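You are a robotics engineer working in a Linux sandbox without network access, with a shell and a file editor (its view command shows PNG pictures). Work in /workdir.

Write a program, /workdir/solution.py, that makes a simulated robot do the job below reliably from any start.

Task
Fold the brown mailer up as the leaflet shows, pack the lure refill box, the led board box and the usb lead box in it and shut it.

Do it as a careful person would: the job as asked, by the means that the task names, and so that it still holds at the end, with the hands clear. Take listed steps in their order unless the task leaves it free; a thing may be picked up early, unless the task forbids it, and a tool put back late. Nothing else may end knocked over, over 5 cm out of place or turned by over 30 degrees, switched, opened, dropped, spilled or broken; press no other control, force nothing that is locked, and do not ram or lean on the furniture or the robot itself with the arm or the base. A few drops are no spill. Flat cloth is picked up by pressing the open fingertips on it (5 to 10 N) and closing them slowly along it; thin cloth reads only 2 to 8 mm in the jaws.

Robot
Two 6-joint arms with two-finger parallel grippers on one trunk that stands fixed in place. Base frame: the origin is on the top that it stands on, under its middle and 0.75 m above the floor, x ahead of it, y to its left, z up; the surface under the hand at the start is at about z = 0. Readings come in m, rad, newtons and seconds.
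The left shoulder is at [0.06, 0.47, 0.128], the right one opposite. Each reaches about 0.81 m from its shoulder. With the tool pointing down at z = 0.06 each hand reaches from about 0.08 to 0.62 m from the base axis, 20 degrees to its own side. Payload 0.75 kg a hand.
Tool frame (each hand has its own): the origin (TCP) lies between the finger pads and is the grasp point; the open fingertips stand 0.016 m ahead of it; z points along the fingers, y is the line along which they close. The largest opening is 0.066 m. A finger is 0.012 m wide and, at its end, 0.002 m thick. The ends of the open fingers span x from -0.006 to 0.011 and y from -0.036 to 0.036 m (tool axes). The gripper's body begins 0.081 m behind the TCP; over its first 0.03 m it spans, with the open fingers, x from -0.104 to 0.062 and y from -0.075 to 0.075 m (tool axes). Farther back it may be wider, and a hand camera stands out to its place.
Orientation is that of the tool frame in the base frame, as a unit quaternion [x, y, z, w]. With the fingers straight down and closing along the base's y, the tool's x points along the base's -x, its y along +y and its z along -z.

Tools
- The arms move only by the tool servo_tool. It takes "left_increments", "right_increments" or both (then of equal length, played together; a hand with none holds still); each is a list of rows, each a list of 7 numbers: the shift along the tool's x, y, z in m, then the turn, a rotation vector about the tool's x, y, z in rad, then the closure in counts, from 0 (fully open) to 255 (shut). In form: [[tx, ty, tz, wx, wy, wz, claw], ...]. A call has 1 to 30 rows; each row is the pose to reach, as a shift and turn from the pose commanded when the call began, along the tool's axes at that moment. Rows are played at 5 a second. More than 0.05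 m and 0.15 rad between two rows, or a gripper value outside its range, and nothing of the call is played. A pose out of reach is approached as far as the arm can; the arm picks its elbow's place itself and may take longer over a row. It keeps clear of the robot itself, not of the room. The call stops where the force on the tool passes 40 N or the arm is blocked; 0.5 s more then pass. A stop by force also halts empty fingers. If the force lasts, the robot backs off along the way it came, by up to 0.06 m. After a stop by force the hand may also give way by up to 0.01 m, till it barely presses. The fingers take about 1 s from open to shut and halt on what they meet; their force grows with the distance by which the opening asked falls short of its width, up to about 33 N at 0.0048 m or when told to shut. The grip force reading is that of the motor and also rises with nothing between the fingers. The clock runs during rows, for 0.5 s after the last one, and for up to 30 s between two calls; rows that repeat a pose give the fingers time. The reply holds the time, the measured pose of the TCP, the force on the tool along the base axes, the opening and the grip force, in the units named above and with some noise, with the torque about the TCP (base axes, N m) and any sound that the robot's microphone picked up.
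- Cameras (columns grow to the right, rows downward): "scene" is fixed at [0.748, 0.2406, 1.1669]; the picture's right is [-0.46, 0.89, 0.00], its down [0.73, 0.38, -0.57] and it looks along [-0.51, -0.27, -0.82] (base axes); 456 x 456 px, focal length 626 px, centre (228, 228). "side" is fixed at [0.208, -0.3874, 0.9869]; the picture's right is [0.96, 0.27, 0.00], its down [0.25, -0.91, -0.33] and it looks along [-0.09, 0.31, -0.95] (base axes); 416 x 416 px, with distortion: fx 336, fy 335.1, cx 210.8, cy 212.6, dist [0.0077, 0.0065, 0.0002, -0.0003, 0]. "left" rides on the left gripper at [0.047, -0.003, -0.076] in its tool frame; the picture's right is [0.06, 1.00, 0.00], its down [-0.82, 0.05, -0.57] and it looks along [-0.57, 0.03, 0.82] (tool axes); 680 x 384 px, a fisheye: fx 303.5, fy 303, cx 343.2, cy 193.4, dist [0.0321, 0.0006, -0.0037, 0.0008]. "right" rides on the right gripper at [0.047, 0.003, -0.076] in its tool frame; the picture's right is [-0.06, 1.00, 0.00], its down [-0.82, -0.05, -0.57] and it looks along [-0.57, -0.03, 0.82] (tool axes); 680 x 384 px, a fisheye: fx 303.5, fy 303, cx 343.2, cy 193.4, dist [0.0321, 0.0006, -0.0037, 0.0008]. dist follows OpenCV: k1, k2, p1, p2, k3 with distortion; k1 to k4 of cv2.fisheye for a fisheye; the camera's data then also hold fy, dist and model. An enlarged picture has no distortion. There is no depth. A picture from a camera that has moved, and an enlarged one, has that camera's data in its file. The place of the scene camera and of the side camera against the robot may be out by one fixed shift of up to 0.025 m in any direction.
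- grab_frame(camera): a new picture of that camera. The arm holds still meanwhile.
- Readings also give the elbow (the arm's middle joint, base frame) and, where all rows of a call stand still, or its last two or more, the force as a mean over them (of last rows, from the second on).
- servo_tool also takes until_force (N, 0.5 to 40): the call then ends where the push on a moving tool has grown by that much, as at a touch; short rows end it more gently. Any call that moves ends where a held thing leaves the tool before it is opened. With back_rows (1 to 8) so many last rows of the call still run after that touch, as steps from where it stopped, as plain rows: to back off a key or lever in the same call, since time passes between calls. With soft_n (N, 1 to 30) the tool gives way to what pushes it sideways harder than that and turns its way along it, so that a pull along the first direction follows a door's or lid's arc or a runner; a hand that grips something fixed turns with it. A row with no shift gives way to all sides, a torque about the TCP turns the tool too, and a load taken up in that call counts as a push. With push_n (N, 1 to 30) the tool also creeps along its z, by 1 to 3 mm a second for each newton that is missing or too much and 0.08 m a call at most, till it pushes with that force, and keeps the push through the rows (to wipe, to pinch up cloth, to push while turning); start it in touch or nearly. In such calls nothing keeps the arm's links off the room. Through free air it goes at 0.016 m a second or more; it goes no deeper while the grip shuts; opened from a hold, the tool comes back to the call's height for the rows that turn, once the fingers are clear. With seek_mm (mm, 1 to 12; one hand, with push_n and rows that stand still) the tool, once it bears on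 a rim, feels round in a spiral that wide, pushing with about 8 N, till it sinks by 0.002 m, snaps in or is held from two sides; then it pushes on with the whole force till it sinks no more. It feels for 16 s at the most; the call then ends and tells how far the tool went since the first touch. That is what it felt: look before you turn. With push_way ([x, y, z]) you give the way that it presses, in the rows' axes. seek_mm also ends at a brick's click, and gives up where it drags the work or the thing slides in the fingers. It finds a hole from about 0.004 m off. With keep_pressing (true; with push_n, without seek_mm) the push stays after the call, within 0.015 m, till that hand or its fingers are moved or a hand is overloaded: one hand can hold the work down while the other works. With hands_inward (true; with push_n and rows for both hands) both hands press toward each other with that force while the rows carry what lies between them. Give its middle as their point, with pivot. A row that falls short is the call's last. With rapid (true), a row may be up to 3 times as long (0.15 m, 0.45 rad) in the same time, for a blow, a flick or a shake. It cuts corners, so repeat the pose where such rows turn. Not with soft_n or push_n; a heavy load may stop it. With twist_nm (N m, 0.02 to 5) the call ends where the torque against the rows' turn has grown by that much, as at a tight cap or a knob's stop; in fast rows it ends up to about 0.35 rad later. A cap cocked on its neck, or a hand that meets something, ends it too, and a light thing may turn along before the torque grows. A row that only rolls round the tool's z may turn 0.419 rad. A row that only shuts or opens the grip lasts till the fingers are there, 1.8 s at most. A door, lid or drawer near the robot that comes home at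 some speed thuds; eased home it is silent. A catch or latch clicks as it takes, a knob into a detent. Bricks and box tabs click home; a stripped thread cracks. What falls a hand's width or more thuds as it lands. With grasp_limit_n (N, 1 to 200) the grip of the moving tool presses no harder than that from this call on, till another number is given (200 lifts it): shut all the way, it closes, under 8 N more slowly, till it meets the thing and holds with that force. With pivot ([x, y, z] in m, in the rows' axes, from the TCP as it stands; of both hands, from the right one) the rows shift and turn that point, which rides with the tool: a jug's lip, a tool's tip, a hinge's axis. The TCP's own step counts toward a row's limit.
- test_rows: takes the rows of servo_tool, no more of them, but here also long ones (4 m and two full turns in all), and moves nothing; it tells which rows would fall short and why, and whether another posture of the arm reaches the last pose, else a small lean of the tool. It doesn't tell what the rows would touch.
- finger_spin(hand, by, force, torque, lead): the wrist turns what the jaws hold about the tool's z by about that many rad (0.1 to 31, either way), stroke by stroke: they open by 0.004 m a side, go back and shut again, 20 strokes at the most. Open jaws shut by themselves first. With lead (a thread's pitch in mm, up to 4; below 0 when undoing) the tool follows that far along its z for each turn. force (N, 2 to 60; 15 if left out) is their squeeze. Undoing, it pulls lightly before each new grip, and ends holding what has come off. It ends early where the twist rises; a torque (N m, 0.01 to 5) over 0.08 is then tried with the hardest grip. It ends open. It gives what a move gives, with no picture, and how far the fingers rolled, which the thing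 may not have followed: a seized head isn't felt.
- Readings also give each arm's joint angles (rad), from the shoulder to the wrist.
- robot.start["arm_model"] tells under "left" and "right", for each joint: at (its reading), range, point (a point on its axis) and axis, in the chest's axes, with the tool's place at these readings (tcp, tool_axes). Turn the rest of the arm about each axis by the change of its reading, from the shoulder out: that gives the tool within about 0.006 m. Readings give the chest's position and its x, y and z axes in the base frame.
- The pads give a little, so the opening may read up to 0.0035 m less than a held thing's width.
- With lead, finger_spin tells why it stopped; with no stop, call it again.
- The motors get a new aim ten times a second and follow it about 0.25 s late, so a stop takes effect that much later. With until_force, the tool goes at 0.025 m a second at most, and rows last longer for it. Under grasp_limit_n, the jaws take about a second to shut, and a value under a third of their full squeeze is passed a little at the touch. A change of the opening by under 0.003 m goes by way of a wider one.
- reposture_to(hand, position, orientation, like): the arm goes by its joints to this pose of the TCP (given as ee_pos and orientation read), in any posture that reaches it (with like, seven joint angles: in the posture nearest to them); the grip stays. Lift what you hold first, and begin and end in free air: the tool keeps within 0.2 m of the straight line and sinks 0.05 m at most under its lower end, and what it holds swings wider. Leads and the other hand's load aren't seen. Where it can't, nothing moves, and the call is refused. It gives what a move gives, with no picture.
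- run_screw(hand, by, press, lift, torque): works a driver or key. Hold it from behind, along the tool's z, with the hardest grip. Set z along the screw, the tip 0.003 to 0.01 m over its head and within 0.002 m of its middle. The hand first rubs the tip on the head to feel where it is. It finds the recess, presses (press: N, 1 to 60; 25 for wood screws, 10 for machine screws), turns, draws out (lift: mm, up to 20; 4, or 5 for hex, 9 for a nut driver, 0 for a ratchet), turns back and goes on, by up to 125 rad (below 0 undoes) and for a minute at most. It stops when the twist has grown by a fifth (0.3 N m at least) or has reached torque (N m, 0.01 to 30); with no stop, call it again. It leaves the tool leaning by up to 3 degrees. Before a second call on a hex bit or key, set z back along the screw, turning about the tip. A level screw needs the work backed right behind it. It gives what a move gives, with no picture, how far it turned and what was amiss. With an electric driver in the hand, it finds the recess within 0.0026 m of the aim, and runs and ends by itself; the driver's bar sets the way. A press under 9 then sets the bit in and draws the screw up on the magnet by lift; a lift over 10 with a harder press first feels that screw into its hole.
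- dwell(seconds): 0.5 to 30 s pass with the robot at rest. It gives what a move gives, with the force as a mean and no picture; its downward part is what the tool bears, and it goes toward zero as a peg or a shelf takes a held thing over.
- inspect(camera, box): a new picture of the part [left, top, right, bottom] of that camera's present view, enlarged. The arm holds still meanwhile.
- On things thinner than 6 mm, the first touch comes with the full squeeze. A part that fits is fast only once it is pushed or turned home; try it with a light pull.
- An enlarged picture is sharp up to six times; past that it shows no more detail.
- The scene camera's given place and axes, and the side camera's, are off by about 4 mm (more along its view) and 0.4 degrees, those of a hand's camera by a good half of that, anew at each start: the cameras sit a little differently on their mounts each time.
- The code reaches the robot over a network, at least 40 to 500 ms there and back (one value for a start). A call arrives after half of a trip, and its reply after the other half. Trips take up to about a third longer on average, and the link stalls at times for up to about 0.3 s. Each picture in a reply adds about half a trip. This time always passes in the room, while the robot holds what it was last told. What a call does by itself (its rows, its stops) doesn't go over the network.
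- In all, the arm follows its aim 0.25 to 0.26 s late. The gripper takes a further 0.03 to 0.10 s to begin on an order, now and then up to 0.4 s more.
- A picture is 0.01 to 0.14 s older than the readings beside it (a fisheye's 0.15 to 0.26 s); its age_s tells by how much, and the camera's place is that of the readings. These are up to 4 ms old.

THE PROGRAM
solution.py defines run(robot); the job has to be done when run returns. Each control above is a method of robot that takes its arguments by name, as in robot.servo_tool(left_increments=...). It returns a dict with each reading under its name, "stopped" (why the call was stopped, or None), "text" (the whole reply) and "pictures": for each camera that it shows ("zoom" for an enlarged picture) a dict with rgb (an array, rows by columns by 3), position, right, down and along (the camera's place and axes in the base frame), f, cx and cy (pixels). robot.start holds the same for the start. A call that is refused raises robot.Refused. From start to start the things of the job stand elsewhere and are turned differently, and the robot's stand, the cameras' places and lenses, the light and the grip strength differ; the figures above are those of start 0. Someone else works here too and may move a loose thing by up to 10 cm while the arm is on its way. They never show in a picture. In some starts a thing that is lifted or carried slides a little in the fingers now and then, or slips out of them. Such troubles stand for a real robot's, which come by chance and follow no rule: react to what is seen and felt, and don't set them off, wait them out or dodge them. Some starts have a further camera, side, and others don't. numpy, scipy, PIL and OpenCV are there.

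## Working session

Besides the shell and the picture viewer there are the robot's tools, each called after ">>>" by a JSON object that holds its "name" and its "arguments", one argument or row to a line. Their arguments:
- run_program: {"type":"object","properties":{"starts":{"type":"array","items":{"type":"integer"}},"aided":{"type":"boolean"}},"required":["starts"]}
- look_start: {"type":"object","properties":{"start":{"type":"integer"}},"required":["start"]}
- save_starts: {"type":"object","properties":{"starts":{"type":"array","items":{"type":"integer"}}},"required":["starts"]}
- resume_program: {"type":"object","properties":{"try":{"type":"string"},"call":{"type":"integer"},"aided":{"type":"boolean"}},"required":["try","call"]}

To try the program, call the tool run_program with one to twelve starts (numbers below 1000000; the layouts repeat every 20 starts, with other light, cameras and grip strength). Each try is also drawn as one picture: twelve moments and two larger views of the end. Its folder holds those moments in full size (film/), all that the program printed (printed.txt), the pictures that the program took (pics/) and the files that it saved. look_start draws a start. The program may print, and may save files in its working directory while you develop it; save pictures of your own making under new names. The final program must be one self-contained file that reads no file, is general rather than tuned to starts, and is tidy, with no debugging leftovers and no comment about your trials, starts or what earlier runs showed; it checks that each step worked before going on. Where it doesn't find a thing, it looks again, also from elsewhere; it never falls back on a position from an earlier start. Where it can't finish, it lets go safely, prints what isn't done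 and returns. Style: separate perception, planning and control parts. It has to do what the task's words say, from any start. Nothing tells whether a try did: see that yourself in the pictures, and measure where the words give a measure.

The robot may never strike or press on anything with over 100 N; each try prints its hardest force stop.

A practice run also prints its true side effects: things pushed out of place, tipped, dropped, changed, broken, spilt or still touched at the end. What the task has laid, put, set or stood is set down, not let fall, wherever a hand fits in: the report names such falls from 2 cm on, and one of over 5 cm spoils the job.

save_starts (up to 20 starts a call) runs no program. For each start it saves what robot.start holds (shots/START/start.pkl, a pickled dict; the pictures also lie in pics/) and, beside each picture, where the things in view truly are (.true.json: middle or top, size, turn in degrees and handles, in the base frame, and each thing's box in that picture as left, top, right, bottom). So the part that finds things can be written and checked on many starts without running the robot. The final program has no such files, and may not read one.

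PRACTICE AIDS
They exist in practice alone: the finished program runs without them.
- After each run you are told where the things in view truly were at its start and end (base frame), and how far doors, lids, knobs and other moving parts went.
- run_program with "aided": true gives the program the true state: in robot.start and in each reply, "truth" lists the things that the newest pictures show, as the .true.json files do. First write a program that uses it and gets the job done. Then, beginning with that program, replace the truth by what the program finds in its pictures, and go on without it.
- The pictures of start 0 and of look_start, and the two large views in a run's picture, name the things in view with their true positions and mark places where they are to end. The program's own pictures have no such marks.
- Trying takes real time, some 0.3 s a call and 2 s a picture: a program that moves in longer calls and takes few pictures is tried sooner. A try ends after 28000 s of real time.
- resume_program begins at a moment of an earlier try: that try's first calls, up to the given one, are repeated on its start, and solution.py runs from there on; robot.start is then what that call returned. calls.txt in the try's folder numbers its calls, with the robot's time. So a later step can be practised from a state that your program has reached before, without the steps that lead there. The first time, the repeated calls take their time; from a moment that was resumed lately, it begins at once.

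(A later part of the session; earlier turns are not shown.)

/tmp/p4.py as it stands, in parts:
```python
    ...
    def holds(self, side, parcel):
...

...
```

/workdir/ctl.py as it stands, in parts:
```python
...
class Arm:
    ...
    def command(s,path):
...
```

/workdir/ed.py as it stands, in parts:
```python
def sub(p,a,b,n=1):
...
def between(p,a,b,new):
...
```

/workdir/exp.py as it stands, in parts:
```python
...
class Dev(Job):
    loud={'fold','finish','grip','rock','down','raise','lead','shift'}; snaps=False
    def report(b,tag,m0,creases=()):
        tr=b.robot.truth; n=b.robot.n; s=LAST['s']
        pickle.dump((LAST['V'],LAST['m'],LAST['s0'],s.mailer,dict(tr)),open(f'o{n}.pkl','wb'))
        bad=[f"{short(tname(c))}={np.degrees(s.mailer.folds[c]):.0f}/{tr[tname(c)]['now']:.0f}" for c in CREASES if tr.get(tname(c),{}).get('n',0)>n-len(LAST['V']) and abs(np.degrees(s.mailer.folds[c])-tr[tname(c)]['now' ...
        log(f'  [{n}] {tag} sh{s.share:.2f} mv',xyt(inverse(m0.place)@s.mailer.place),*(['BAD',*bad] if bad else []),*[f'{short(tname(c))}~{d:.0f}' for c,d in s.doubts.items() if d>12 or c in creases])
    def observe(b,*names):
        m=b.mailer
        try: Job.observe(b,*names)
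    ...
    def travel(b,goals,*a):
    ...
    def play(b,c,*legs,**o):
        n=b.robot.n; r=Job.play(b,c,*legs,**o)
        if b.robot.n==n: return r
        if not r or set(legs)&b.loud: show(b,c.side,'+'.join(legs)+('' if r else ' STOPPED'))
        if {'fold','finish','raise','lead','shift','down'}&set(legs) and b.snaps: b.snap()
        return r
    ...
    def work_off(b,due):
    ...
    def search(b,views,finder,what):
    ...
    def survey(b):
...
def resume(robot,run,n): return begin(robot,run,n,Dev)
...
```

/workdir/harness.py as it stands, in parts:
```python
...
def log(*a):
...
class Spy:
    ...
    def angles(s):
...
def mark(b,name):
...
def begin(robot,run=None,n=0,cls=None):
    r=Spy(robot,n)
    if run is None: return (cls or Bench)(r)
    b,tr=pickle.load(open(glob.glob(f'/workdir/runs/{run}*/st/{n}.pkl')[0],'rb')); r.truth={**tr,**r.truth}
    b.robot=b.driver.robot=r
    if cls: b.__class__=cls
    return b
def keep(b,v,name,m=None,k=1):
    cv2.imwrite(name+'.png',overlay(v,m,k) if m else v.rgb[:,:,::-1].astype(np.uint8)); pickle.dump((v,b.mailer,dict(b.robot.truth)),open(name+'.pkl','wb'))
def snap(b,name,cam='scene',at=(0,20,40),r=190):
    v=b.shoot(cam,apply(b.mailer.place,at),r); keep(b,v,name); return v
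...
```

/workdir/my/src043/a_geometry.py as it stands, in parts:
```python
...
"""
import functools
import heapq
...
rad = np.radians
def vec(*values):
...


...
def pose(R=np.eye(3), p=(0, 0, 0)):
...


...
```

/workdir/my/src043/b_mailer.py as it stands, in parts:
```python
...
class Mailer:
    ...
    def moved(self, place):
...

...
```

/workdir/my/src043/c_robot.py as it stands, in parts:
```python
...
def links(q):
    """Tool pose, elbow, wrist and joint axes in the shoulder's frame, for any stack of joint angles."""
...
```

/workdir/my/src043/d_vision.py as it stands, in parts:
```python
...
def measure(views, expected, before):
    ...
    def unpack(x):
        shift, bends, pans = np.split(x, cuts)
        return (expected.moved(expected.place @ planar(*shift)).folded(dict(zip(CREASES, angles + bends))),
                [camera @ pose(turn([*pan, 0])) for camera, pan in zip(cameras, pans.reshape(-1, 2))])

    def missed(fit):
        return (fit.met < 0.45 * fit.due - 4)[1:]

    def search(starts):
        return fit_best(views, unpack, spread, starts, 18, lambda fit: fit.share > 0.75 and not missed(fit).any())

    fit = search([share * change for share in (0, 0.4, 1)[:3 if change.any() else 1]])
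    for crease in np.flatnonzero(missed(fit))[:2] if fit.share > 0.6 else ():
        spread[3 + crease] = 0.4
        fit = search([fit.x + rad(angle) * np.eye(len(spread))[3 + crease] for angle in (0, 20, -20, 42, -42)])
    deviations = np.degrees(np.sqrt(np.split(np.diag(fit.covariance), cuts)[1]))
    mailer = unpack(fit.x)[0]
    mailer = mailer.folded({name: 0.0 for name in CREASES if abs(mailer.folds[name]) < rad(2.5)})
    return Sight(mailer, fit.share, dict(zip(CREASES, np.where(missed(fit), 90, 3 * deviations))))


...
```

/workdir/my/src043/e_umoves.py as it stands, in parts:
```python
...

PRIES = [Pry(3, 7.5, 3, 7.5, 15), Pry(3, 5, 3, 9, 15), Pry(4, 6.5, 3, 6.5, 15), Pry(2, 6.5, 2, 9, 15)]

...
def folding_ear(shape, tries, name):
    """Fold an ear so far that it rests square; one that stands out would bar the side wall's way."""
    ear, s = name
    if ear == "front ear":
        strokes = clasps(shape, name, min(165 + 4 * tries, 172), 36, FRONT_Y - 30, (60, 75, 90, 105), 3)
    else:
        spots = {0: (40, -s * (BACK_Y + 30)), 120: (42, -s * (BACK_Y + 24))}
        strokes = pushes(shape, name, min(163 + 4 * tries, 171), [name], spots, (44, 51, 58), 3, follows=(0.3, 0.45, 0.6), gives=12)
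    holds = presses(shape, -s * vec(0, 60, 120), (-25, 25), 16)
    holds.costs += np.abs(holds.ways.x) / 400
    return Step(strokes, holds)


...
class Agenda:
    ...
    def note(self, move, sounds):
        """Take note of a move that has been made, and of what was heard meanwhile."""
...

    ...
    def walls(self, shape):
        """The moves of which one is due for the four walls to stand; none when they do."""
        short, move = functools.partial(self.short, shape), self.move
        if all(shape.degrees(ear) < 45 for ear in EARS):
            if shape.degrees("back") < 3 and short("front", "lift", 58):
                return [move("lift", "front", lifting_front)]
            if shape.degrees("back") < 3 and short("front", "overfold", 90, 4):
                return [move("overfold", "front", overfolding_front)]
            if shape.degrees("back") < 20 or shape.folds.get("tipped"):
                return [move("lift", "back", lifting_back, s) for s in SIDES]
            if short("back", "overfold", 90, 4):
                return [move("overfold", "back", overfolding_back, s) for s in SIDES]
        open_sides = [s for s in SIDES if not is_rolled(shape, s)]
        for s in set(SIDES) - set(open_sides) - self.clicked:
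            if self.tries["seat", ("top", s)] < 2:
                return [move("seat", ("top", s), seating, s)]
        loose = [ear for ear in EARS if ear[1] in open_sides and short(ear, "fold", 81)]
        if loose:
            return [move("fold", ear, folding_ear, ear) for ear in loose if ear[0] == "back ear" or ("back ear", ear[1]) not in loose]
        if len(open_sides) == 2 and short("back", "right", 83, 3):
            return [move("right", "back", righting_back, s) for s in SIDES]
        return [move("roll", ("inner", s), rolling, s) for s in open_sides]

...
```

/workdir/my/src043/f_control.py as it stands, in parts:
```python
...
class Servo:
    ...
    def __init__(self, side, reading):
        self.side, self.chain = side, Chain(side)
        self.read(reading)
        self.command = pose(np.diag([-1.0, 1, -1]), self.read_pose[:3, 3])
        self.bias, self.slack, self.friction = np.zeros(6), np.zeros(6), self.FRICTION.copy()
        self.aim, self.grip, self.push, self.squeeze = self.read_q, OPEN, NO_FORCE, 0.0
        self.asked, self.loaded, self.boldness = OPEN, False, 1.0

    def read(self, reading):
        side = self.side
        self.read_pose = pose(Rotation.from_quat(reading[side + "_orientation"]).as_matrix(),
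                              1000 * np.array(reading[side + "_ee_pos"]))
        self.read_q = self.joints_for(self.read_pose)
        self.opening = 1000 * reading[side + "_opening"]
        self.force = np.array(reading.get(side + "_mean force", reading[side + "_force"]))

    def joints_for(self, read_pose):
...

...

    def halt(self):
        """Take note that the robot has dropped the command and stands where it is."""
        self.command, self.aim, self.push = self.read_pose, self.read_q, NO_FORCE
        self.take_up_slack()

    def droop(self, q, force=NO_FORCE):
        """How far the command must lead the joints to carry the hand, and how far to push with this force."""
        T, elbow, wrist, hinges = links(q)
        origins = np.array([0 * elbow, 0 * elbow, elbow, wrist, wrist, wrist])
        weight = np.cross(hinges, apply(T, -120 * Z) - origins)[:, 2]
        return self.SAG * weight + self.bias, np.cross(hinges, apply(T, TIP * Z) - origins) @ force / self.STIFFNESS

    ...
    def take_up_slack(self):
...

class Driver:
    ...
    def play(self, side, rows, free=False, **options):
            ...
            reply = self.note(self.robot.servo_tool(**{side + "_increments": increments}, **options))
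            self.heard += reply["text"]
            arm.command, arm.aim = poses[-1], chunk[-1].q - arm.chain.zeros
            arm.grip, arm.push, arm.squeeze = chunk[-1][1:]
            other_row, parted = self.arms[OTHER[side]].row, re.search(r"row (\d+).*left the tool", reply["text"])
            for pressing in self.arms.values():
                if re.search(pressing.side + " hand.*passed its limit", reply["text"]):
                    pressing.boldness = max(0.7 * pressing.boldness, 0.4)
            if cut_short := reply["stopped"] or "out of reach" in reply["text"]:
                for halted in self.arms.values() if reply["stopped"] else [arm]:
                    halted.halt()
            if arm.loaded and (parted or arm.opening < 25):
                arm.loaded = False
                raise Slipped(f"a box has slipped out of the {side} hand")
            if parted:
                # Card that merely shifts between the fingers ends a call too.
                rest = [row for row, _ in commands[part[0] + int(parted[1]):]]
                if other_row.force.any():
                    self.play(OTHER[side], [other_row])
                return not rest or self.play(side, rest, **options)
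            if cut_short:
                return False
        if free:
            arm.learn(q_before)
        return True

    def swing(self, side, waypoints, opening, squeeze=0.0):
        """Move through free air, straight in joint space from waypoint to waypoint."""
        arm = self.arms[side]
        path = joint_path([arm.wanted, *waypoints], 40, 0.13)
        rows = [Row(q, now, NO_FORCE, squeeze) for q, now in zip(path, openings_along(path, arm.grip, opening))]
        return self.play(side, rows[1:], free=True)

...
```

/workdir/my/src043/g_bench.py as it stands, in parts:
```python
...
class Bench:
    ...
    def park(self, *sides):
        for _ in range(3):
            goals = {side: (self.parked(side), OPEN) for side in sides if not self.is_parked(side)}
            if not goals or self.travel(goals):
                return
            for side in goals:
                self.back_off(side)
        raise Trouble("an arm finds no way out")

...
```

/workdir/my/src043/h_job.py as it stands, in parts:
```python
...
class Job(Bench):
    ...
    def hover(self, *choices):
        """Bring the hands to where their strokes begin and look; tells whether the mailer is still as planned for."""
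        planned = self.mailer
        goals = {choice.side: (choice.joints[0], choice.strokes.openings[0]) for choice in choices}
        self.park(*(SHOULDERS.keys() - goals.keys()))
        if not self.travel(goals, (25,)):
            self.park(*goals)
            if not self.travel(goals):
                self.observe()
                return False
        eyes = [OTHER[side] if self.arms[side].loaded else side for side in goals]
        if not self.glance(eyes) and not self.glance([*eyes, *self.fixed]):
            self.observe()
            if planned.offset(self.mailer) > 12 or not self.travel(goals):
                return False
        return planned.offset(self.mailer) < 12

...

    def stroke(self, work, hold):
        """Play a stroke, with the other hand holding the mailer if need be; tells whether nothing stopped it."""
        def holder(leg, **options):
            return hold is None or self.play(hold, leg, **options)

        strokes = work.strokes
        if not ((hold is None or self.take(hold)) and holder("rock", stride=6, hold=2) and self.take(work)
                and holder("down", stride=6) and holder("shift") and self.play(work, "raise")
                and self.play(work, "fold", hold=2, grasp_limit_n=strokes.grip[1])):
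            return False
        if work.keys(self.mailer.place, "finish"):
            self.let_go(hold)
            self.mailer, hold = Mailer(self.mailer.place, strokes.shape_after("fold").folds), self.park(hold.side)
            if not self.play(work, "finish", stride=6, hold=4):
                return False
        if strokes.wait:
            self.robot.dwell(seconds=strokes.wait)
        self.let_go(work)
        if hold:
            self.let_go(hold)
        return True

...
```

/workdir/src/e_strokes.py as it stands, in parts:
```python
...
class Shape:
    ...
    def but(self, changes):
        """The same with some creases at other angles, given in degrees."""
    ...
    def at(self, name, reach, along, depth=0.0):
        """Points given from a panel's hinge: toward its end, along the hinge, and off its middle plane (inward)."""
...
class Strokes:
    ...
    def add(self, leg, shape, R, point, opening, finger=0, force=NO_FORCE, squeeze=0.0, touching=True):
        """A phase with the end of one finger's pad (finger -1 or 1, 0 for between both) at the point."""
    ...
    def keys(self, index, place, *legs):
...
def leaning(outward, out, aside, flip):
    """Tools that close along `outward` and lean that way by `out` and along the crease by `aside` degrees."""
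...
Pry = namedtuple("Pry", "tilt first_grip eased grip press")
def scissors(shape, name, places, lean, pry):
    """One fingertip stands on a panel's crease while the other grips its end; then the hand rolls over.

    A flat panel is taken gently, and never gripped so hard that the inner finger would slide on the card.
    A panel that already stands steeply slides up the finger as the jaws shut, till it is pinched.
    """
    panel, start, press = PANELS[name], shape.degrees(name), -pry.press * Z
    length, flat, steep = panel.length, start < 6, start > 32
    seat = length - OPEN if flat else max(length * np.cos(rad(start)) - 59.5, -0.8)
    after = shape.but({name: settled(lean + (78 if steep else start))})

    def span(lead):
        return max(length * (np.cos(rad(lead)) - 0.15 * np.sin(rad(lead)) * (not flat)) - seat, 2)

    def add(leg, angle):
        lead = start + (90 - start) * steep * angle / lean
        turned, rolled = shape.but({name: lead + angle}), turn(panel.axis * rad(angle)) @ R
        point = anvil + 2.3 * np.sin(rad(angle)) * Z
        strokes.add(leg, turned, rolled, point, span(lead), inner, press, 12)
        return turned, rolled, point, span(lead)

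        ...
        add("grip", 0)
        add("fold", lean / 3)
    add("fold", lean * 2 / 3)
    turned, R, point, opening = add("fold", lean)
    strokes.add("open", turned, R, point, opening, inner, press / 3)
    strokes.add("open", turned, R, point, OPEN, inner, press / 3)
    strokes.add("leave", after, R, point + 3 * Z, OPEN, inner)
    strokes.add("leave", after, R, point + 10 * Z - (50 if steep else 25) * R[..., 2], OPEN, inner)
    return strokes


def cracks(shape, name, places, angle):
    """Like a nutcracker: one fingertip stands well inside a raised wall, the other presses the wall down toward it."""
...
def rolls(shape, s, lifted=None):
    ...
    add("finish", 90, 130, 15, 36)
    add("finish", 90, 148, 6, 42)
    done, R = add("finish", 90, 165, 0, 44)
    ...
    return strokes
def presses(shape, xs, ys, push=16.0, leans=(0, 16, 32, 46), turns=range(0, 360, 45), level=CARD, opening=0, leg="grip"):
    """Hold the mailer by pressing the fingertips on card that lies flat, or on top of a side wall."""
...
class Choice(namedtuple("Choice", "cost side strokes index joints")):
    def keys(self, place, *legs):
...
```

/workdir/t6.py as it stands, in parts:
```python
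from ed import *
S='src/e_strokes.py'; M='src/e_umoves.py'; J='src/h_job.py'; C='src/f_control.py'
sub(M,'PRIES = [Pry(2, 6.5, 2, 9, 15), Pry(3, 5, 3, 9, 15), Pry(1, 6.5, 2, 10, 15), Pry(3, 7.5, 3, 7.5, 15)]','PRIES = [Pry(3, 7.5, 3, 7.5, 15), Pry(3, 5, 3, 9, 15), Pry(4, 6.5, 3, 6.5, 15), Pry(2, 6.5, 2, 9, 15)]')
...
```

```bash
cd /workdir; cp -r src my/src045; cat > /tmp/e1.py <<'EOF'
from ed import *
S='src/e_strokes.py'; U='src/e_umoves.py'; C='src/f_control.py'; B='src/g_bench.py'; J='src/h_job.py'; V='src/d_vision.py'
sub(S,"seat = length - OPEN if flat else","seat = 3.5 if flat else")
sub(S,"point = anvil + 2.3 * np.sin(rad(angle)) * Z","point = anvil + (2.3 + seat * flat) * np.sin(rad(angle)) * Z")
between(S,'    add("finish", 90, 148, 6, 42)','    return strokes\n\n\ndef presses','''    add("finish", 90, 146, 7, 45)
    done = add("finish", 90, 159, 0, 51)[0].but({top: 90, inner: 90})
    middle = done.at(outer, 14, ways.along, (TOP_X - INNER_X) / -2)

    def clamp(leg, lean, opening, shift=NO_FORCE, **more):
        strokes.add(leg, done, leaning(s * X, lean, ways.aside, ways.flip), middle + shift, opening, **more)

    for leg, lean, push in (("clamp", 0, 0), ("latch", 3, 0), ("latch", -10, 10), ("latch", -3, 4)):
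        clamp(leg, lean, 10, force=-push * Z, squeeze=10)
    clamp("ease", 0, 15)
    clamp("open", 0, 30)
    clamp("open", 0, OPEN, 14 * s * X + 12 * Z)
    clamp("leave", 0, OPEN, 14 * s * X + 69 * Z)
''')
sub(U,"PRIES = [Pry(3, 7.5, 3, 7.5, 15), Pry(3, 5, 3, 9, 15), Pry(4, 6.5, 3, 6.5, 15), Pry(2, 6.5, 2, 9, 15)]","PRIES = [Pry(3, 7.5, 3, 11, 15), Pry(3, 7.5, 3, 9, 17), Pry(2, 6.5, 2, 12, 15), Pry(4, 6, 3, 7.5, 15)]")
sub(U,'"overfold", 90, 4)','"overfold", 90, 7)',0)
sub(U,'''    holds = presses(shape, -s * vec(0, 60, 120), (-25, 25), 16)
    holds.costs += np.abs(holds.ways.x) / 400
''','''    holds = presses(shape, -s * vec(0, 45, 125, 150), (-20, 0, 20), 19, opening=52)
    holds.costs += np.abs(holds.ways.x) / 250
''')
sub(C,"self.asked, self.loaded, self.boldness = OPEN, False, 1.0","self.asked, self.loaded, self.boldness, self.adrift = OPEN, False, 1.0, False")
sub(C,"        self.read_q = self.joints_for(self.read_pose)\n","        self.read_q, self.posture = self.joints_for(self.read_pose), list(reading[side + \"_joint angles\"])\n")
between(C,"    def halt(self):","    def droop",'''    def halt(self):
        """Take note that the robot has dropped the command and stands where it is."""
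        self.command, self.aim, self.push, self.adrift = self.read_pose, self.read_q, NO_FORCE, False
        self.take_up_slack()

    def fall_short(self):
        """Take note that the robot has put a command of its own in place of the last, which can only be guessed."""
        self.command = self.chain.nominal @ links(self.read_q + self.droop(self.read_q)[0])[0]
        self.aim, self.push, self.adrift = self.read_q, NO_FORCE, True

''')
between(C,'            if cut_short := reply["stopped"]','            if arm.loaded and (parted','''            cut_short = reply["stopped"] or "out of reach" in reply["text"]
            if reply["stopped"]:
                for halted in self.arms.values():
                    halted.halt()
            elif cut_short:
                arm.fall_short()
''')
sub(C,"        if free:\n","        if free and not arm.adrift:\n")
sub(C,"    def swing(self",'''    def anchor(self, side):
        """In free air, give an arm whose command is only guessed that command as an absolute pose."""
        arm = self.arms[side]
        if arm.adrift:
            with contextlib.suppress(self.robot.Refused):
                self.note(self.robot.reposture_to(hand=side, position=(arm.command[:3, 3] / 1000).tolist(), like=arm.posture,
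                                                  orientation=Rotation.from_matrix(arm.command[:3, :3]).as_quat().tolist()))
                arm.adrift = False
                arm.take_up_slack()

    def swing(self''')
sub('src/a_geometry.py',"import functools","import contextlib\nimport functools")
sub(B,'''            if not goals or self.travel(goals):
                return
''','''            if not goals or self.travel(goals):
                for side in sides:
                    self.driver.anchor(side)
                return
''')
sub(J,"self.park(*(SHOULDERS.keys() - goals.keys()))","self.park(*(side for side, arm in self.arms.items() if side not in goals or arm.adrift))")
sub(J,'''            if not self.play(work, "finish", stride=6, hold=4):
                return False
''','''            if not self.play(work, "finish", stride=6, hold=3):
                return False
            self.latch(work)
''')
sub(J,"    def stroke(self, work, hold):",'''    def latch(self, work):
        """Squeeze a rolled wall and work it up and down till its tabs are heard to click home."""
        for attempt in range(3):
            if attempt:
                self.play(work, "ease", hold=1)
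            self.play(work, "clamp", hold=3)
            self.play(work, "latch", hold=1)
            if "click" in self.driver.heard:
                return

    def stroke(self, work, hold):''')
sub(V,"dict(zip(CREASES, angles + bends))),","dict(zip(CREASES, np.maximum(angles + bends, rad(-22))))),")
sub(V,'''        spread[3 + crease] = 0.4
        fit = search([fit.x + rad(angle) * np.eye(len(spread))[3 + crease] for angle in (0, 20, -20, 42, -42)])
''','''        spread[3 + crease] = 0.6
        turns = rad(np.arange(-5, 125, 20)) - angles[crease] - fit.x[3 + crease]
        fit = search([fit.x + angle * np.eye(len(spread))[3 + crease] for angle in [0, *sorted(turns, key=abs)]])
''')
sub('exp.py',"loud={'fold',","loud={'clamp','latch','fold',")
sub('exp.py',"if {'fold','finish','raise','lead','shift','down'}&set(legs) and b.snaps: b.snap()","if b.snaps and b.snaps&set(legs): b.snap()\n        if {'clamp','latch','ease'}&set(legs): b.robot.grab_frame(camera=OTHER[c.side]); log('    g',b.robot.moved.get(c.side+'_gripper_force'),b.robot.angles())")
sub('harness.py',"    if cls: b.__class__=cls\n","    if cls: b.__class__=cls\n    for a in b.arms.values():\n        a.__dict__.setdefault('boldness',1.0); a.__dict__.setdefault('adrift',False)\n    b.agenda.__dict__.setdefault('clicked',set())\n")
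sub('mock.py',"    n=0\n","    n=0; Refused=KeyError\n")
EOF
python3 -c "exec(open('/tmp/e1.py').read())"; V=1 timeout 280 python3 mock.py 8 4 | cut -c1-150
```

```text
 plan ('lift', 'front') 0.2 R:alo=62,asi=0,fli=1 1s t=6
 plan ('lift', 'front') 0.26 R:alo=62,asi=0,fli=1 0s t=26
 plan ('lift', 'front') 0.62 L:alo=30,asi=16,fli=1 0s t=42
 plan ('overfold', 'front') 0.0 R:alo=0,asi=0,fli=1 0s t=68
 plan ('lift', 'back') 0.72 R:azi=45,lea=52,rol=90,fol=0,ris=0 L:alo=-60,asi=0,fli=-1 0s t=93
 plan ('overfold', 'back') 1.6 R:azi=60,lea=68,rol=90,fol=0.25,ris=0 L:x=-158,y=0,azi=180,lea=40,rol=180 1s t=135
 slide R:alo=40,asi=0,fli=1 [ 206.  -16. -109.] -> [286.  24. 131.] 13
 plan ('fold', ('back ear', -1)) 1.12 R:azi=150,lea=58,rol=180,fol=0.45,ris=20 L:x=125,y=0,azi=270,lea=16,rol=0 5s t=186
 slide R:alo=40,asi=0,fli=-1 [286.  24. 131.] -> [306.  24.  41.] 10
 plan ('fold', ('back ear', 1)) 0.83 L:azi=15,lea=44,rol=180,fol=0.3,ris=0 R:x=-125,y=-20,azi=90,lea=0,rol=180 5s t=240
 plan ('fold', ('front ear', -1)) 0.69 R:asi=90,swi=0,fli=-1 L:x=150,y=0,azi=90,lea=0,rol=180 0s t=268
 plan ('fold', ('front ear', 1)) 1.03 L:asi=105,swi=0,fli=-1 R:x=-150,y=-20,azi=300,lea=0,rol=180 0s t=298
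 plan ('right', 'back') 0.67 R:azi=165,lea=38,rol=180,fol=0,ris=0 L:x=120,y=-20,azi=330,lea=16,rol=90 0s t=327
 slide L:alo=-40,asi=0,fli=1 [306.  24.  41.] -> [386.  24.  91.] 6
 plan ('roll', ('inner', -1)) 0.26 R:alo=-12,asi=0,fli=-1 L:alo=-60,asi=0,fli=-1 3s t=377
 plan ('seat', ('top', -1)) 0.0 R:x=-88,y=-16,azi=180,lea=0,rol=180 0s t=435
 plan ('seat', ('top', -1)) 0.0 R:x=-88,y=-16,azi=180,lea=0,rol=180 0s t=449
 plan ('roll', ('inner', 1)) 0.39 L:alo=12,asi=0,fli=1 R:alo=60,asi=12,fli=1 0s t=460
 plan ('seat', ('top', 1)) 0.0 L:x=88,y=-16,azi=0,lea=0,rol=0 0s t=516
 plan ('seat', ('top', 1)) 0.0 L:x=88,y=-16,azi=0,lea=0,rol=0 0s t=530
 slide L:alo=-40,asi=0,fli=1 [386.  24.  91.] -> [306. -56.  91.] 5
 plan ('pack', 'lure refill box') 0.0 R:asi=20,fli=1 4s t=557
 slide R:alo=40,asi=0,fli=1 [306. -56.  91.] -> [306. -36.  81.] 2
 plan ('pack', 'led board box') 0.0 R:asi=20,fli=1 4s t=600
 plan ('pack', 'usb lead box') 0.0 R:asi=20,fli=1 0s t=629
 slide L:alo=-40,asi=0,fli=1 [306. -36.  81.] -> [326.  44. 121.] 5
 plan ('fold', ('wing', -1)) 0.09 R:asi=30,swi=0,fli=1 L:alo=-60,asi=0,fli=1 4s t=671
 slide L:alo=40,asi=0,fli=1 [326.  44. 121.] -> [306.  44.  51.] 8
 plan ('fold', ('wing', 1)) 0.09 L:asi=15,swi=0,fli=1 R:alo=46,asi=0,fli=-1 4s t=715
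 plan ('fold', 'tuck') 0.95 R:alo=0,asi=-30,fli=1 L:x=89,y=0,azi=0,lea=36,rol=315 0s t=746
 slide R:alo=40,asi=0,fli=-1 [306.  44.  51.] -> [386. -76.  71.] 7
 plan ('close', 'lid') 0.3 R:alo=0,asi=15,fli=-1 L:x=0,lea=56,fli=-1 4s t=794
8 ok [386. -76.  71.] slides 8 sim 824 cpu 46 0.2 0.3 0.6 0.0 0.7 1.6 1.1 0.8 0.7 1.0 0.7 0.3 0.0 0.0 0.4 0.0 0.0 |3| 0.0 0.0 0.0 |5| 0.1 0.1 1.0 0.3
 plan ('lift', 'front') 0.32 R:alo=-62,asi=0,fli=-1 1s t=6
 plan ('lift', 'front') 0.4 R:alo=-62,asi=0,fli=-1 0s t=25
 plan ('lift', 'front') 0.4 R:alo=-30,asi=-16,fli=-1 0s t=42
 plan ('overfold', 'front') 0.4 R:alo=-45,asi=-16,fli=-1 0s t=62
 slide R:alo=40,asi=0,fli=1 [ 269. -150.  112.] -> [269.  10. 162.] 9
 plan ('lift', 'back') 0.67 R:azi=135,lea=52,rol=315,fol=0,ris=0 L:alo=60,asi=0,fli=1 3s t=100
 slide R:alo=40,asi=0,fli=1 [269.  10. 162.] -> [ 309. -150.  -58.] 15
 plan ('overfold', 'back') 1.53 L:azi=120,lea=68,rol=270,fol=0.25,ris=0 R:x=158,y=0,azi=0,lea=40,rol=180 4s t=166
 slide R:alo=40,asi=0,fli=1 [ 309. -150.  -58.] -> [309. -10. 132.] 18
 plan ('fold', ('back ear', -1)) 1.11 R:azi=150,lea=58,rol=180,fol=0.45,ris=20 L:x=125,y=0,azi=270,lea=16,rol=0 5s t=221
 plan ('fold', ('front ear', -1)) 0.99 R:asi=90,swi=0,fli=1 L:x=125,y=-20,azi=90,lea=0,rol=180 1s t=254
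 slide R:alo=40,asi=0,fli=-1 [309. -10. 132.] -> [169. -90.  42.] 10
 plan ('fold', ('back ear', 1)) 1.54 L:azi=15,lea=44,rol=180,fol=0.3,ris=0 R:x=-150,y=-20,azi=330,lea=16,rol=0 5s t=305
 slide R:alo=40,asi=0,fli=-1 [169. -90.  42.] -> [169. -90.  62.] 3
 plan ('fold', ('front ear', 1)) 1.25 L:asi=60,swi=0,fli=1 R:x=-150,y=-20,azi=0,lea=16,rol=0 4s t=348
 plan ('right', 'back') 1.96 R:azi=150,lea=38,rol=225,fol=0,ris=0 L:x=120,y=-20,azi=330,lea=16,rol=315 0s t=374
 slide R:alo=40,asi=0,fli=-1 [169. -90.  62.] -> [229. -90. 122.] 7
 plan ('roll', ('inner', -1)) 1.02 R:alo=-12,asi=0,fli=-1 L:alo=-45,asi=-24,fli=1 3s t=421
 plan ('seat', ('top', -1)) 0.0 R:x=-88,y=-16,azi=180,lea=0,rol=0 0s t=475
 plan ('seat', ('top', -1)) 0.0 R:x=-88,y=-16,azi=180,lea=0,rol=0 0s t=488
 slide R:alo=40,asi=0,fli=-1 [229. -90. 122.] -> [169. -50.  32.] 11
 plan ('roll', ('inner', 1)) 0.41 L:alo=12,asi=0,fli=1 R:alo=60,asi=0,fli=1 3s t=518
 plan ('seat', ('top', 1)) 0.0 L:x=88,y=-16,azi=180,lea=0,rol=0 0s t=576
 plan ('seat', ('top', 1)) 0.0 L:x=88,y=-16,azi=180,lea=0,rol=0 0s t=589
 slide R:alo=40,asi=0,fli=-1 [169. -50.  32.] -> [169. -10.  72.] 5
 plan ('pack', 'lure refill box') 0.01 L:asi=20,fli=1 3s t=617
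 plan ('pack', 'led board box') 0.01 L:asi=20,fli=1 0s t=645
 plan ('pack', 'usb lead box') 0.01 L:asi=20,fli=1 0s t=666
 slide R:alo=40,asi=0,fli=-1 [169. -10.  72.] -> [209.  30. 142.] 8
 plan ('fold', ('wing', -1)) 0.09 R:asi=30,swi=0,fli=1 L:alo=-60,asi=0,fli=1 3s t=707
 slide R:alo=40,asi=0,fli=-1 [209.  30. 142.] -> [209. -10.  32.] 12
 plan ('fold', ('wing', 1)) 0.09 L:asi=30,swi=0,fli=-1 R:alo=46,asi=0,fli=-1 3s t=757
 plan ('fold', 'tuck') 1.73 R:alo=-40,asi=-15,fli=1 L:x=89,y=0,azi=0,lea=36,rol=315 0s t=783
 slide R:alo=40,asi=0,fli=-1 [209. -10.  32.] -> [ 369. -130.   72.] 9
 plan ('close', 'lid') 0.24 R:alo=0,asi=0,fli=-1 L:x=0,lea=56,fli=-1 5s t=835
  no travel ['left', 'right'] ((25,),) 3
4 ok [ 369. -130.   72.] slides 11 sim 867 cpu 57 0.3 0.4 0.4 0.4 0.7 1.5 1.1 1.0 1.5 1.2 2.0 1.0 0.0 0.0 0.4 0.0 0.0 |7| 0.0 0.0 0.0 |8| 0.1 0.1 1.7 
```

```bash
cd /workdir; cat > solution.py <<'EOF'
import sys; sys.path.insert(0,'/workdir')
from exp import *
@guarded
def run(robot):
    if robot.start['time']>100:
        b=resume(robot,'042_start8',210); b.robot.until=b.robot.t+260; b.snaps={'fold','finish','latch'}
        b.patience={'roll':1,'seat':1,'right':2}; b.done=[]
        b.work_off(b.agenda.walls); return
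    b=begin(robot,cls=Dev); b.snaps={'fold'}; b.survey(); mark(b,'cal')
    b.patience={**b.patience,('lift','front'):6,('lift','back'):3,'roll':1,'fold':3}; b.robot.until=420
    b.work_off(b.agenda.walls)
EOF
```

```text
(no output)
```

>>> {"name": "resume_program", "arguments": {
  "try": "042_start8",
  "call": 210,
  "aided": true
}}

```text
start 8: the program ran to its end; ended at 540 s after 30 calls; force stops 0; side effects: none; picture: runs/046_start8/film.png
truly, at the start (base frame, m): brown mailer middle [0.206, -0.016, 0.002], turned -109.0 degrees; lure refill box middle [0.133, -0.321, 0.02], turned -94.0 degrees; brown mailer inside top [0.21, -0.018, 0.003], turned -109.0 degrees; led board box middle [0.221, -0.322, 0.02], turned -91.0 degrees; usb lead box middle [0.309, -0.322, 0.021], turned -87.0 degrees; spares board middle [0.221, -0.322, 0.006], turned -91.0 degrees; brown mailer right lid wing middle [0.338, -0.172, 0.002], turned to 0.0 degrees (shut 90.0, open 0.0); brown mailer right back ear middle [0.251, -0.153, 0.002], turned to 0.0 degrees (shut 90.0, open 0.0); brown mailer right inner wall middle [0.143, -0.2, 0.002], turned to 0.0 degrees (shut 90.0, open 0.0); brown mailer left inner wall middle [0.269, 0.167, 0.002], turned to 0.0 degrees (shut 90.0, open 0.0); brown mailer right wall top middle [0.154, -0.168, 0.002], turned to 0.0 degrees (shut 90.0, open 0.0); brown mailer right outer wall middle [0.166, -0.135, 0.002], turned to -0.0 degrees (shut 90.0, open 0.0); brown mailer left wall top middle [0.258, 0.135, 0.002], turned to 0.0 degrees (shut 90.0, open 0.0); brown mailer lid middle [0.371, -0.073, 0.002], turned to -0.0 degrees (shut 90.0, open 0.0); brown mailer tuck flap middle [0.449, -0.099, 0.002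], turned to -0.0 degrees (shut 90.0, open 0.0); brown mailer back wall middle [0.29, -0.045, 0.002], turned to -0.0 degrees (shut 90.0, open 0.0)
truly, at the end (base frame, m): brown mailer middle [0.271, -0.033, 0.002], turned -117.0 degrees; lure refill box middle [0.132, -0.327, 0.02], turned -95.0 degrees; brown mailer inside top [0.274, -0.035, 0.003], turned -117.0 degrees; led board box middle [0.22, -0.329, 0.02], turned -91.0 degrees; usb lead box middle [0.308, -0.329, 0.021], turned -87.0 degrees; spares board middle [0.22, -0.329, 0.006], turned -91.0 degrees; brown mailer right inner wall middle [0.184, -0.206, 0.002], turned to -0.0 degrees (shut 90.0, open 0.0); brown mailer right wall top middle [0.199, -0.176, 0.002], turned to -0.1 degrees (shut 90.0, open 0.0); brown mailer right outer wall middle [0.215, -0.145, 0.002], turned to 0.0 degrees (shut 90.0, open 0.0); brown mailer right front ear middle [0.143, -0.097, 0.009], turned to 0.0 degrees (shut 90.0, open 0.0); brown mailer right back ear middle [0.297, -0.174, 0.002], turned to 0.7 degrees (shut 90.0, open 0.0)
truly, parts that move: brown mailer right lid wing turns from 90 (shut) to 0 (open) degrees: 0 at the start, 0 to 0.4 on the way, 0.4 at the end; brown mailer right back ear turns from 90 (shut) to 0 (open) degrees: 0 at the start, 0 to 0.8 on the way, 0.7 at the end; brown mailer right inner wall turns from 90 (shut) to 0 (open) degrees: 0 at the start, 0 to 0.1 on the way, -0 at the end; brown mailer left inner wall turns from 90 (shut) to 0 (open) degrees: 0 at the start, 0 to 1.1 on the way, 0.7 at the end; brown mailer right wall top turns from 90 (shut) to 0 (open) degrees: 0 at the start, -0.1 to 0.1 on the way, -0.1 at the end; brown mailer right outer wall turns from 90 (shut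) to 0 (open) degrees: -0 at the start, -0 to 0.9 on the way, 0 at the end; brown mailer left wall top turns from 90 (shut) to 0 (open) degrees: 0 at the start, -0.9 to 1 on the way, -0.8 at the end; brown mailer lid turns from 90 (shut) to 0 (open) degrees: -0 at the start, -0.2 to 0.6 on the way, -0.1 at the end
```

>>> {"name": "run_program", "arguments": {
  "starts": [4],
  "aided": true
}}

```text
start 4: the program ran to its end; ended at 420 s after 170 calls; force stops 0; side effects: mailer lid is still touched; mailer right roll is still touched; picture: runs/047_start4/film.png
truly, at the start (base frame, m): brown mailer middle [0.269, -0.15, 0.002], turned 112.0 degrees; lure refill box middle [0.355, 0.206, 0.02], turned 37.0 degrees; brown mailer inside top [0.265, -0.152, 0.003], turned 112.0 degrees; led board box middle [0.298, 0.272, 0.02], turned 40.0 degrees; usb lead box middle [0.241, 0.339, 0.021], turned 44.0 degrees; brown mailer front wall middle [0.35, -0.117, 0.002], turned to 0.0 degrees (shut 90.0, open 0.0); brown mailer right front ear middle [0.305, -0.011, 0.002], turned to -0.0 degrees (shut 90.0, open 0.0); brown mailer right outer wall middle [0.221, -0.035, 0.002], turned to -0.0 degrees (shut 90.0, open 0.0); brown mailer right wall top middle [0.208, -0.002, 0.002], turned to 0.0 degrees (shut 90.0, open 0.0); brown mailer left front ear middle [0.392, -0.224, 0.002], turned to -0.0 degrees (shut 90.0, open 0.0); brown mailer right inner wall middle [0.195, 0.029, 0.002], turned to 0.0 degrees (shut 90.0, open 0.0); brown mailer right back ear middle [0.145, -0.077, 0.002], turned to 0.0 degrees (shut 90.0, open 0.0); brown mailer back wall middle [0.187, -0.184, 0.002], turned to -0.0 degrees (shut 90.0, open 0.0);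 brown mailer left outer wall middle [0.316, -0.266, 0.002], turned to -0.0 degrees (shut 90.0, open 0.0); brown mailer left wall top middle [0.329, -0.298, 0.002], turned to 0.0 degrees (shut 90.0, open 0.0); spares board middle [0.298, 0.272, 0.006], turned 40.0 degrees
truly, at the end (base frame, m): brown mailer middle [0.291, -0.151, 0.002], turned -61.0 degrees; lure refill box middle [0.355, 0.206, 0.02], turned 37.0 degrees; brown mailer inside top [0.294, -0.149, 0.003], turned -61.0 degrees; led board box middle [0.298, 0.272, 0.02], turned 40.0 degrees; usb lead box middle [0.241, 0.339, 0.021], turned 44.0 degrees; brown mailer right wall top middle [0.368, -0.29, 0.001], turned to -0.9 degrees (shut 90.0, open 0.0); brown mailer right inner wall middle [0.385, -0.32, 0.002], turned to 1.2 degrees (shut 90.0, open 0.0); brown mailer right outer wall middle [0.351, -0.26, 0.002], turned to -0.0 degrees (shut 90.0, open 0.0); brown mailer right back ear middle [0.377, -0.234, 0.023], turned to -10.4 degrees (shut 90.0, open 0.0); brown mailer left back ear middle [0.266, -0.033, 0.023], turned to -10.5 degrees (shut 90.0, open 0.0); brown mailer left lid wing middle [0.203, -0.079, 0.067], turned to 1.3 degrees (shut 90.0, open 0.0); brown mailer back wall middle [0.318, -0.135, 0.021], turned to 142.7 degrees (shut 90.0, open 0.0); brown mailer right front ear middle [0.291, -0.282, 0.031], turned to -5.0 degrees (shut 90.0, open 0.0); brown mailer lid middle [0.255, -0.171, 0.067], turned to 7.4 degrees (shut 90.0, open 0.0); brown mailer right lid wing middle [0.305, -0.263, 0.067], turned to 1.0 degrees (shut 90.0, open 0.0); brown mailer left outer wall middle [0.23, -0.041, 0.002], turned to 0.0 degrees (shut 90.0, open 0.0)
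truly, parts that move: brown mailer front wall turns from 90 (shut) to 0 (open) degrees: 0 at the start, 0 to 142.8 on the way, 80.4 at the end; brown mailer right front ear turns from 90 (shut) to 0 (open) degrees: -0 at the start, -17.3 to 0.1 on the way, -5 at the end; brown mailer right outer wall turns from 90 (shut) to 0 (open) degrees: -0 at the start, -0.1 to 5.5 on the way, -0 at the end; brown mailer right wall top turns from 90 (shut) to 0 (open) degrees: 0 at the start, -0.9 to 2.7 on the way, -0.9 at the end; brown mailer left front ear turns from 90 (shut) to 0 (open) degrees: -0 at the start, -17.3 to 0.2 on the way, -5 at the end; brown mailer right inner wall turns from 90 (shut) to 0 (open) degrees: 0 at the start, -0.1 to 1.2 on the way, 1.2 at the end; brown mailer right back ear turns from 90 (shut) to 0 (open) degrees: 0 at the start, -10.4 to 0.9 on the way, -10.4 at the end; brown mailer back wall turns from 90 (shut) to 0 (open) degrees: -0 at the start, -0.3 to 142.7 on the way, 142.7 at the end
```

```bash
cd /workdir; ls -ld --time-style=full-iso runs/04[6-9]*/solution.py runs/04[6-9]*/st/* | awk '{print $7,$9}' | cut -c1-8,19- | sort | tr '\n' ' '
```

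```text
07:04:52 runs/046_start8/solution.py 07:28:01 runs/047_start4/solution.py 07:28:12 runs/047_start4/st/2.pkl 07:29:41 runs/047_start4/st/14.pkl 07:31:07 runs/047_start4/st/25.pkl 07:32:10 runs/047_start4/st/36.pkl 07:33:08 runs/047_start4/st/47.pkl 07:34:27 runs/047_start4/st/57.pkl 07:35:56 runs/047_start4/st/67.pkl 07:38:21 runs/047_start4/st/90.pkl 07:39:55 runs/047_start4/st/101.pkl 07:42:32 runs/047_start4/st/124.pkl 07:44:55 runs/047_start4/st/146.pkl 
```

```bash
cd /workdir; W=200 ./lg 046 8 | head -30; echo; W=150 ./lg 047 4 | grep -v "glance sh"
```

```text
 slide L:alo=-40,asi=0,fli=-1 [298.5  16.1 -70. ] -> [318.5  56.1 100. ] 18
   TEXT 211 ['right hand out of reach, approached as far as the arm can: row 1 (row 1: joint 5 at its end (1 is at the shoulder); short by 0.033 m and 0.017 rad)']
  no travel ['right'] ()
  [218] NO sh0.03 mv [-0.6  5.9  2.6] BAD FW=72/14 BW=86/-0 LFE=97/-1 LBE=91/1 RFE=100/0 RBE=101/1 FW~90 ROW~90
  [221] NO sh0.02 mv [-1.5  2.8  3.6] BAD FW=72/14 BW=87/-0 LFE=97/-1 LBE=91/1 RFE=100/0 RBE=101/1 FW~90 BW~90 TF~90 LBE~90 LLW~90 LOW~90 LIW~90 RFE~90 RBE~90 RLW~90 ROW~90 RIW~90
  [240] seen sh0.11 mv [-23.9 -53.2 -46.9] BAD FW=65/14 BW=91/-0 LFE=97/-1 LBE=91/1 RFE=103/0 RBE=102/1 FW~90 BW~90 L~90 TF~90 LFE~90 LBE~90 LLW~90 LOW~90 LWT~90 LIW~90 RFE~90 RBE~90 RLW~90 ROW~90 RIW
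t
dev.Trouble: the mailer cannot be made out


== cal call 2 t=5 cpu=1 |  | [269, -150, 2] 112 t0
 plan ('lift', 'front') 0.34 R:alo=-62,asi=0,fli=-1 1s
[8] grip r tip [ 60.  -75.2   0.8] err [-3.5  0.7 -0.7] F [ 1. -5. 21.] op 59.2
[9] raise r tip [ 59.1 -73.5   2.2] err [-4.5  2.2 -1.1] F [  5. -10.  10.] op 58.8
[10] fold r tip [ 59.1 -55.2  19.7] err [-4.7  9.8 -9.7] F [-1. -2. 15.] op 44.7
    snap 11 |  | [251, -161, 2] 112 t0
==  call 14 t=32 cpu=2 |  | [251, -160, 2] 112 t0
 plan ('lift', 'front') 0.34 R:alo=-62,asi=0,fli=-1 0s
[19] grip r tip [ 59.9 -75.3   0.7] err [-3.7  0.5 -0.7] F [ 2. -6. 24.] op 58.7
[20] raise r tip [ 58.9 -72.7   2.1] err [-4.6  2.9 -1.2] F [ 4. -9. 11.] op 57.8
[21] fold r tip [ 57.  -55.6  21.3] err [-6.6  9.4 -8.2] F [-1. -4. 19.] op 48.8
    snap 22 | FW=2 | [231, -172, 3] 112 t1
== FW=3 call 25 t=57 cpu=3 | FW=4 | [230, -170, 2] 112 t0
 plan ('lift', 'front') 0.34 R:alo=-62,asi=0,fli=-1 0s
[30] grip r tip [ 61.4 -74.2   1.2] err [-2.2  1.5 -0.7] F [ 3. -6. 28.] op 59.0
[31] raise r tip [ 59.9 -72.5   2.4] err [-3.7  3.2 -0.8] F [ 5. -7. 10.] op 58.4
[32] fold r tip [ 58.  -56.7  27. ] err [-5.7  8.  -2.8] F [-5.  2. 26.] op 56.7
    snap 33 | FW=53 | [212, -181, 2] 112 t0
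== FW=23 call 36 t=77 cpu=4 | FW=24 | [212, -181, 2] 112 t0
 plan ('lift', 'front') 0.4 R:alo=-30,asi=-16,fli=-1 0s
[41] grip r tip [ 31.2 -77.4   2.6] err [-0.7  5.5 -1.5] F [ 2. -4. 10.] op 43.4
   TEXT 42 ['stopped in row 1 (right hand): the held thing left the tool; the commanded pose is now the measured one']
[43] fold r tip [ 31.9 -69.3  19.5] err [ 0.1  3.3 -7.8] F [-1. -2. 23.] op 41.5
    snap 44 | FW=93 | [212, -179, 2] 111 t0
== FW=46 call 47 t=94 cpu=4 | FW=48 | [212, -178, 2] 111 t0
 plan ('lift', 'front') 0.4 R:alo=-30,asi=-16,fli=-1 0s
   TEXT 52 ['stopped in row 6 (right hand): the held thing left the tool; the commanded pose is now the measured one']
[52] grip r tip [ 33.8 -72.4   2.8] err [0. 0. 0.] F [-2.  1.  3.] op 28.6
[53] fold r tip [ 31.2 -54.    3.6] err [-0.7  2.5 -2.7] F [ 1. -7. 20.] op 2.2
    snap 54 | FW=128 | [209, -179, 2] 109 t0
== FW=67 call 57 t=114 cpu=5 | FW=68 | [208, -179, 2] 109 t0
 plan ('overfold', 'front') 0.4 R:alo=-45,asi=-16,fli=-1 0s
[62] fold r tip [ 45.6 -34.    9.6] err [-1.3 -3.3  0.9] F [-1. -8. 22.] op 17.6
    snap 63 | FW=140 LFE=-7 RFE=-7 | [207, -179, 2] 109 t0
== FW=85 call 67 t=145 cpu=5 | FW=85 LFE=-4 RFE=-4 | [201, -179, 2] 110 t0
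 slide R:alo=-40,asi=0,fli=1 [ 204.  -177.6  110.2] -> [284.  -37.6 160.2] 8
[71] grip r tip [ 39.3 -60.3  44.3] err [ 1.   0.3 -0. ] F [-2.  2. -0.] op 2.2
 plan ('lift', 'back') 0.92 R:azi=135,lea=52,rol=45,fol=0,ris=0 L:alo=60,asi=-12,fli=-1 3s
   TEXT 76 ['left hand out of reach, approached as far as the arm can: row 19 (row 19: the arm would meet the other arm; short by 0.024 m and 0.07 rad
  no travel ['left', 'right'] ((25,),)
[85] grip l tip [-63.  -61.5  63.6] err [-4.3  0.3 19.7] F [ 0. -1.  2.] op 0.0
== FW=77 call 90 t=200 cpu=10 | FW=77 LFE=-4 RFE=-4 | [286, -40, 2] 159 t0
 plan ('overfold', 'front') 0.73 R:alo=45,asi=16,fli=1 0s
[96] fold r tip [-46.1 -19.4  10.9] err [0.7 2.  1.6] F [ -3. -10.  10.] op 19.0
    snap 97 | FW=140 LFE=-8 RFE=-8 | [280, -53, 2] 158 t0
== FW=84 call 101 t=236 cpu=11 | FW=85 LFE=-5 RFE=-5 | [279, -52, 2] 159 t0
 plan ('lift', 'back') 1.05 R:azi=150,lea=52,rol=135,fol=0,ris=0 L:alo=60,asi=-12,fli=-1 0s
[107] grip l tip [-63.3 -61.6  59.8] err [-4.6 -1.1 15.8] F [ 2. -2.  4.] op 2.0
[108] rock l tip [-52.5 -60.2 113.6] err [-4.3  0.3  8.2] F [-5.  5. -0.] op 2.0
[110] down l tip [-62.7 -62.4  61.2] err [-4.1 -1.9 17.2] F [ 8. -8.  1.] op 2.3
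[111] shift l tip [-58.3 -37.1   2.5] err [-0.4 -8.5 -1.3] F [-0. -4.  9.] op 66.1
[112] fold r tip [-89.2  77.8 136.4] err [ 0.7  3.6 -0.1] F [ 3.  6. -0.] op 0.0
    snap 113 | BW=72 FW=90 LFE=-5 LLW=8 L=10 RFE=-5 | [274, -35, 2] 158 t0
  [119] NO sh0.34 mv [ 9.1 -8.9 -1.8] BAD FW=98/85 BW=0/33 LFE=0/-5 RFE=0/-5 FW~90 BW~0 LFE~90 LOW~90 RFE~90 ROW~90 RIW~90
  [124] seen sh0.83 mv [ 9.3 -7.4 -1.7] BAD RFE=0/-5 BW~0
== FW=85 BW=33 TIPPED call 124 t=298 cpu=15 | BW=33 FW=83? LFE=-5? RFE=-5 | [271, -47, 33] 157 t33
 plan ('lift', 'back') 1.81 R:azi=150,lea=52,rol=135,fol=0,ris=0 L:alo=-30,asi=-24,fli=-1 0s
  [128] NO sh0.67 mv [ 0.2 -2.8  0.2] BAD LFE=0/-5 RFE=0/-5 ROW=36/0 RFE~90 ROW~90 RIW~90
[134] grip l tip [ 27.6 -17.9 102.3] err [-3.8  1.4  2.3] F [-4.  6. -0.] op 2.3
[135] rock l tip [ 35.7 -59.5  91.9] err [-4.1  0.9  5.6] F [-3.  5.  0.] op 2.3
[137] down l tip [ 29.1 -61.4  51.6] err [-2.3 -1.   7.9] F [ 5. -4. -1.] op 2.3
[138] shift l tip [ 32.5 -33.9   2.6] err [ 0.7 -5.3 -2. ] F [-5.  4. 14.] op 65.7
[139] fold r tip [-87.9  75.7 137.5] err [2.  1.4 1. ] F [ 3.  6. -1.] op 0.1
    snap 140 | BW=78 FW=83 LFE=-5 LLW=5 L=6 RFE=-5 | [271, -36, 2] 159 t0
== FW=84 BW=40 call 146 t=351 cpu=19 | BW=40 FW=83 LFE=-5? RFE=-5 | [271, -35, 2] 159 t0
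 slide R:alo=-40,asi=0,fli=1 [270.8 -33.4 159.2] -> [ 290.8 -153.4  -60.8] 15
[151] grip r tip [ 37.2 -63.4  41.8] err [-1.  -2.  -2.5] F [-0. -9.  0.] op 2.0
  [156] NO sh0.67 mv [-1.8  2.2 -0.3] BAD LFE=0/-5 RFE=0/-5 FW~1
  [160] seen sh0.82 mv [-1.4  2.1 -0.2] BAD LFE=0/-5 FW~0 BW~90
 plan ('overfold', 'back') 1.56 L:azi=120,lea=68,rol=270,fol=0.25,ris=0 R:x=158,y=0,azi=0,lea=40,rol=180 12s
[167] grip r tip [155.2  -0.1   7.5] err [-1.4 -0.1 -0.5] F [-0. -3. 31.] op 59.6
[170] fold l tip [-52.2   3.7  45.7] err [ 1.3 -6.8 15.7] F [ 1.  6. 20.] op 0.0
; b.done=getattr(b,'done',[])+[mv.name]; mark(b,believed(b.mailer))
KeyError: 'dev: budget used up'
```

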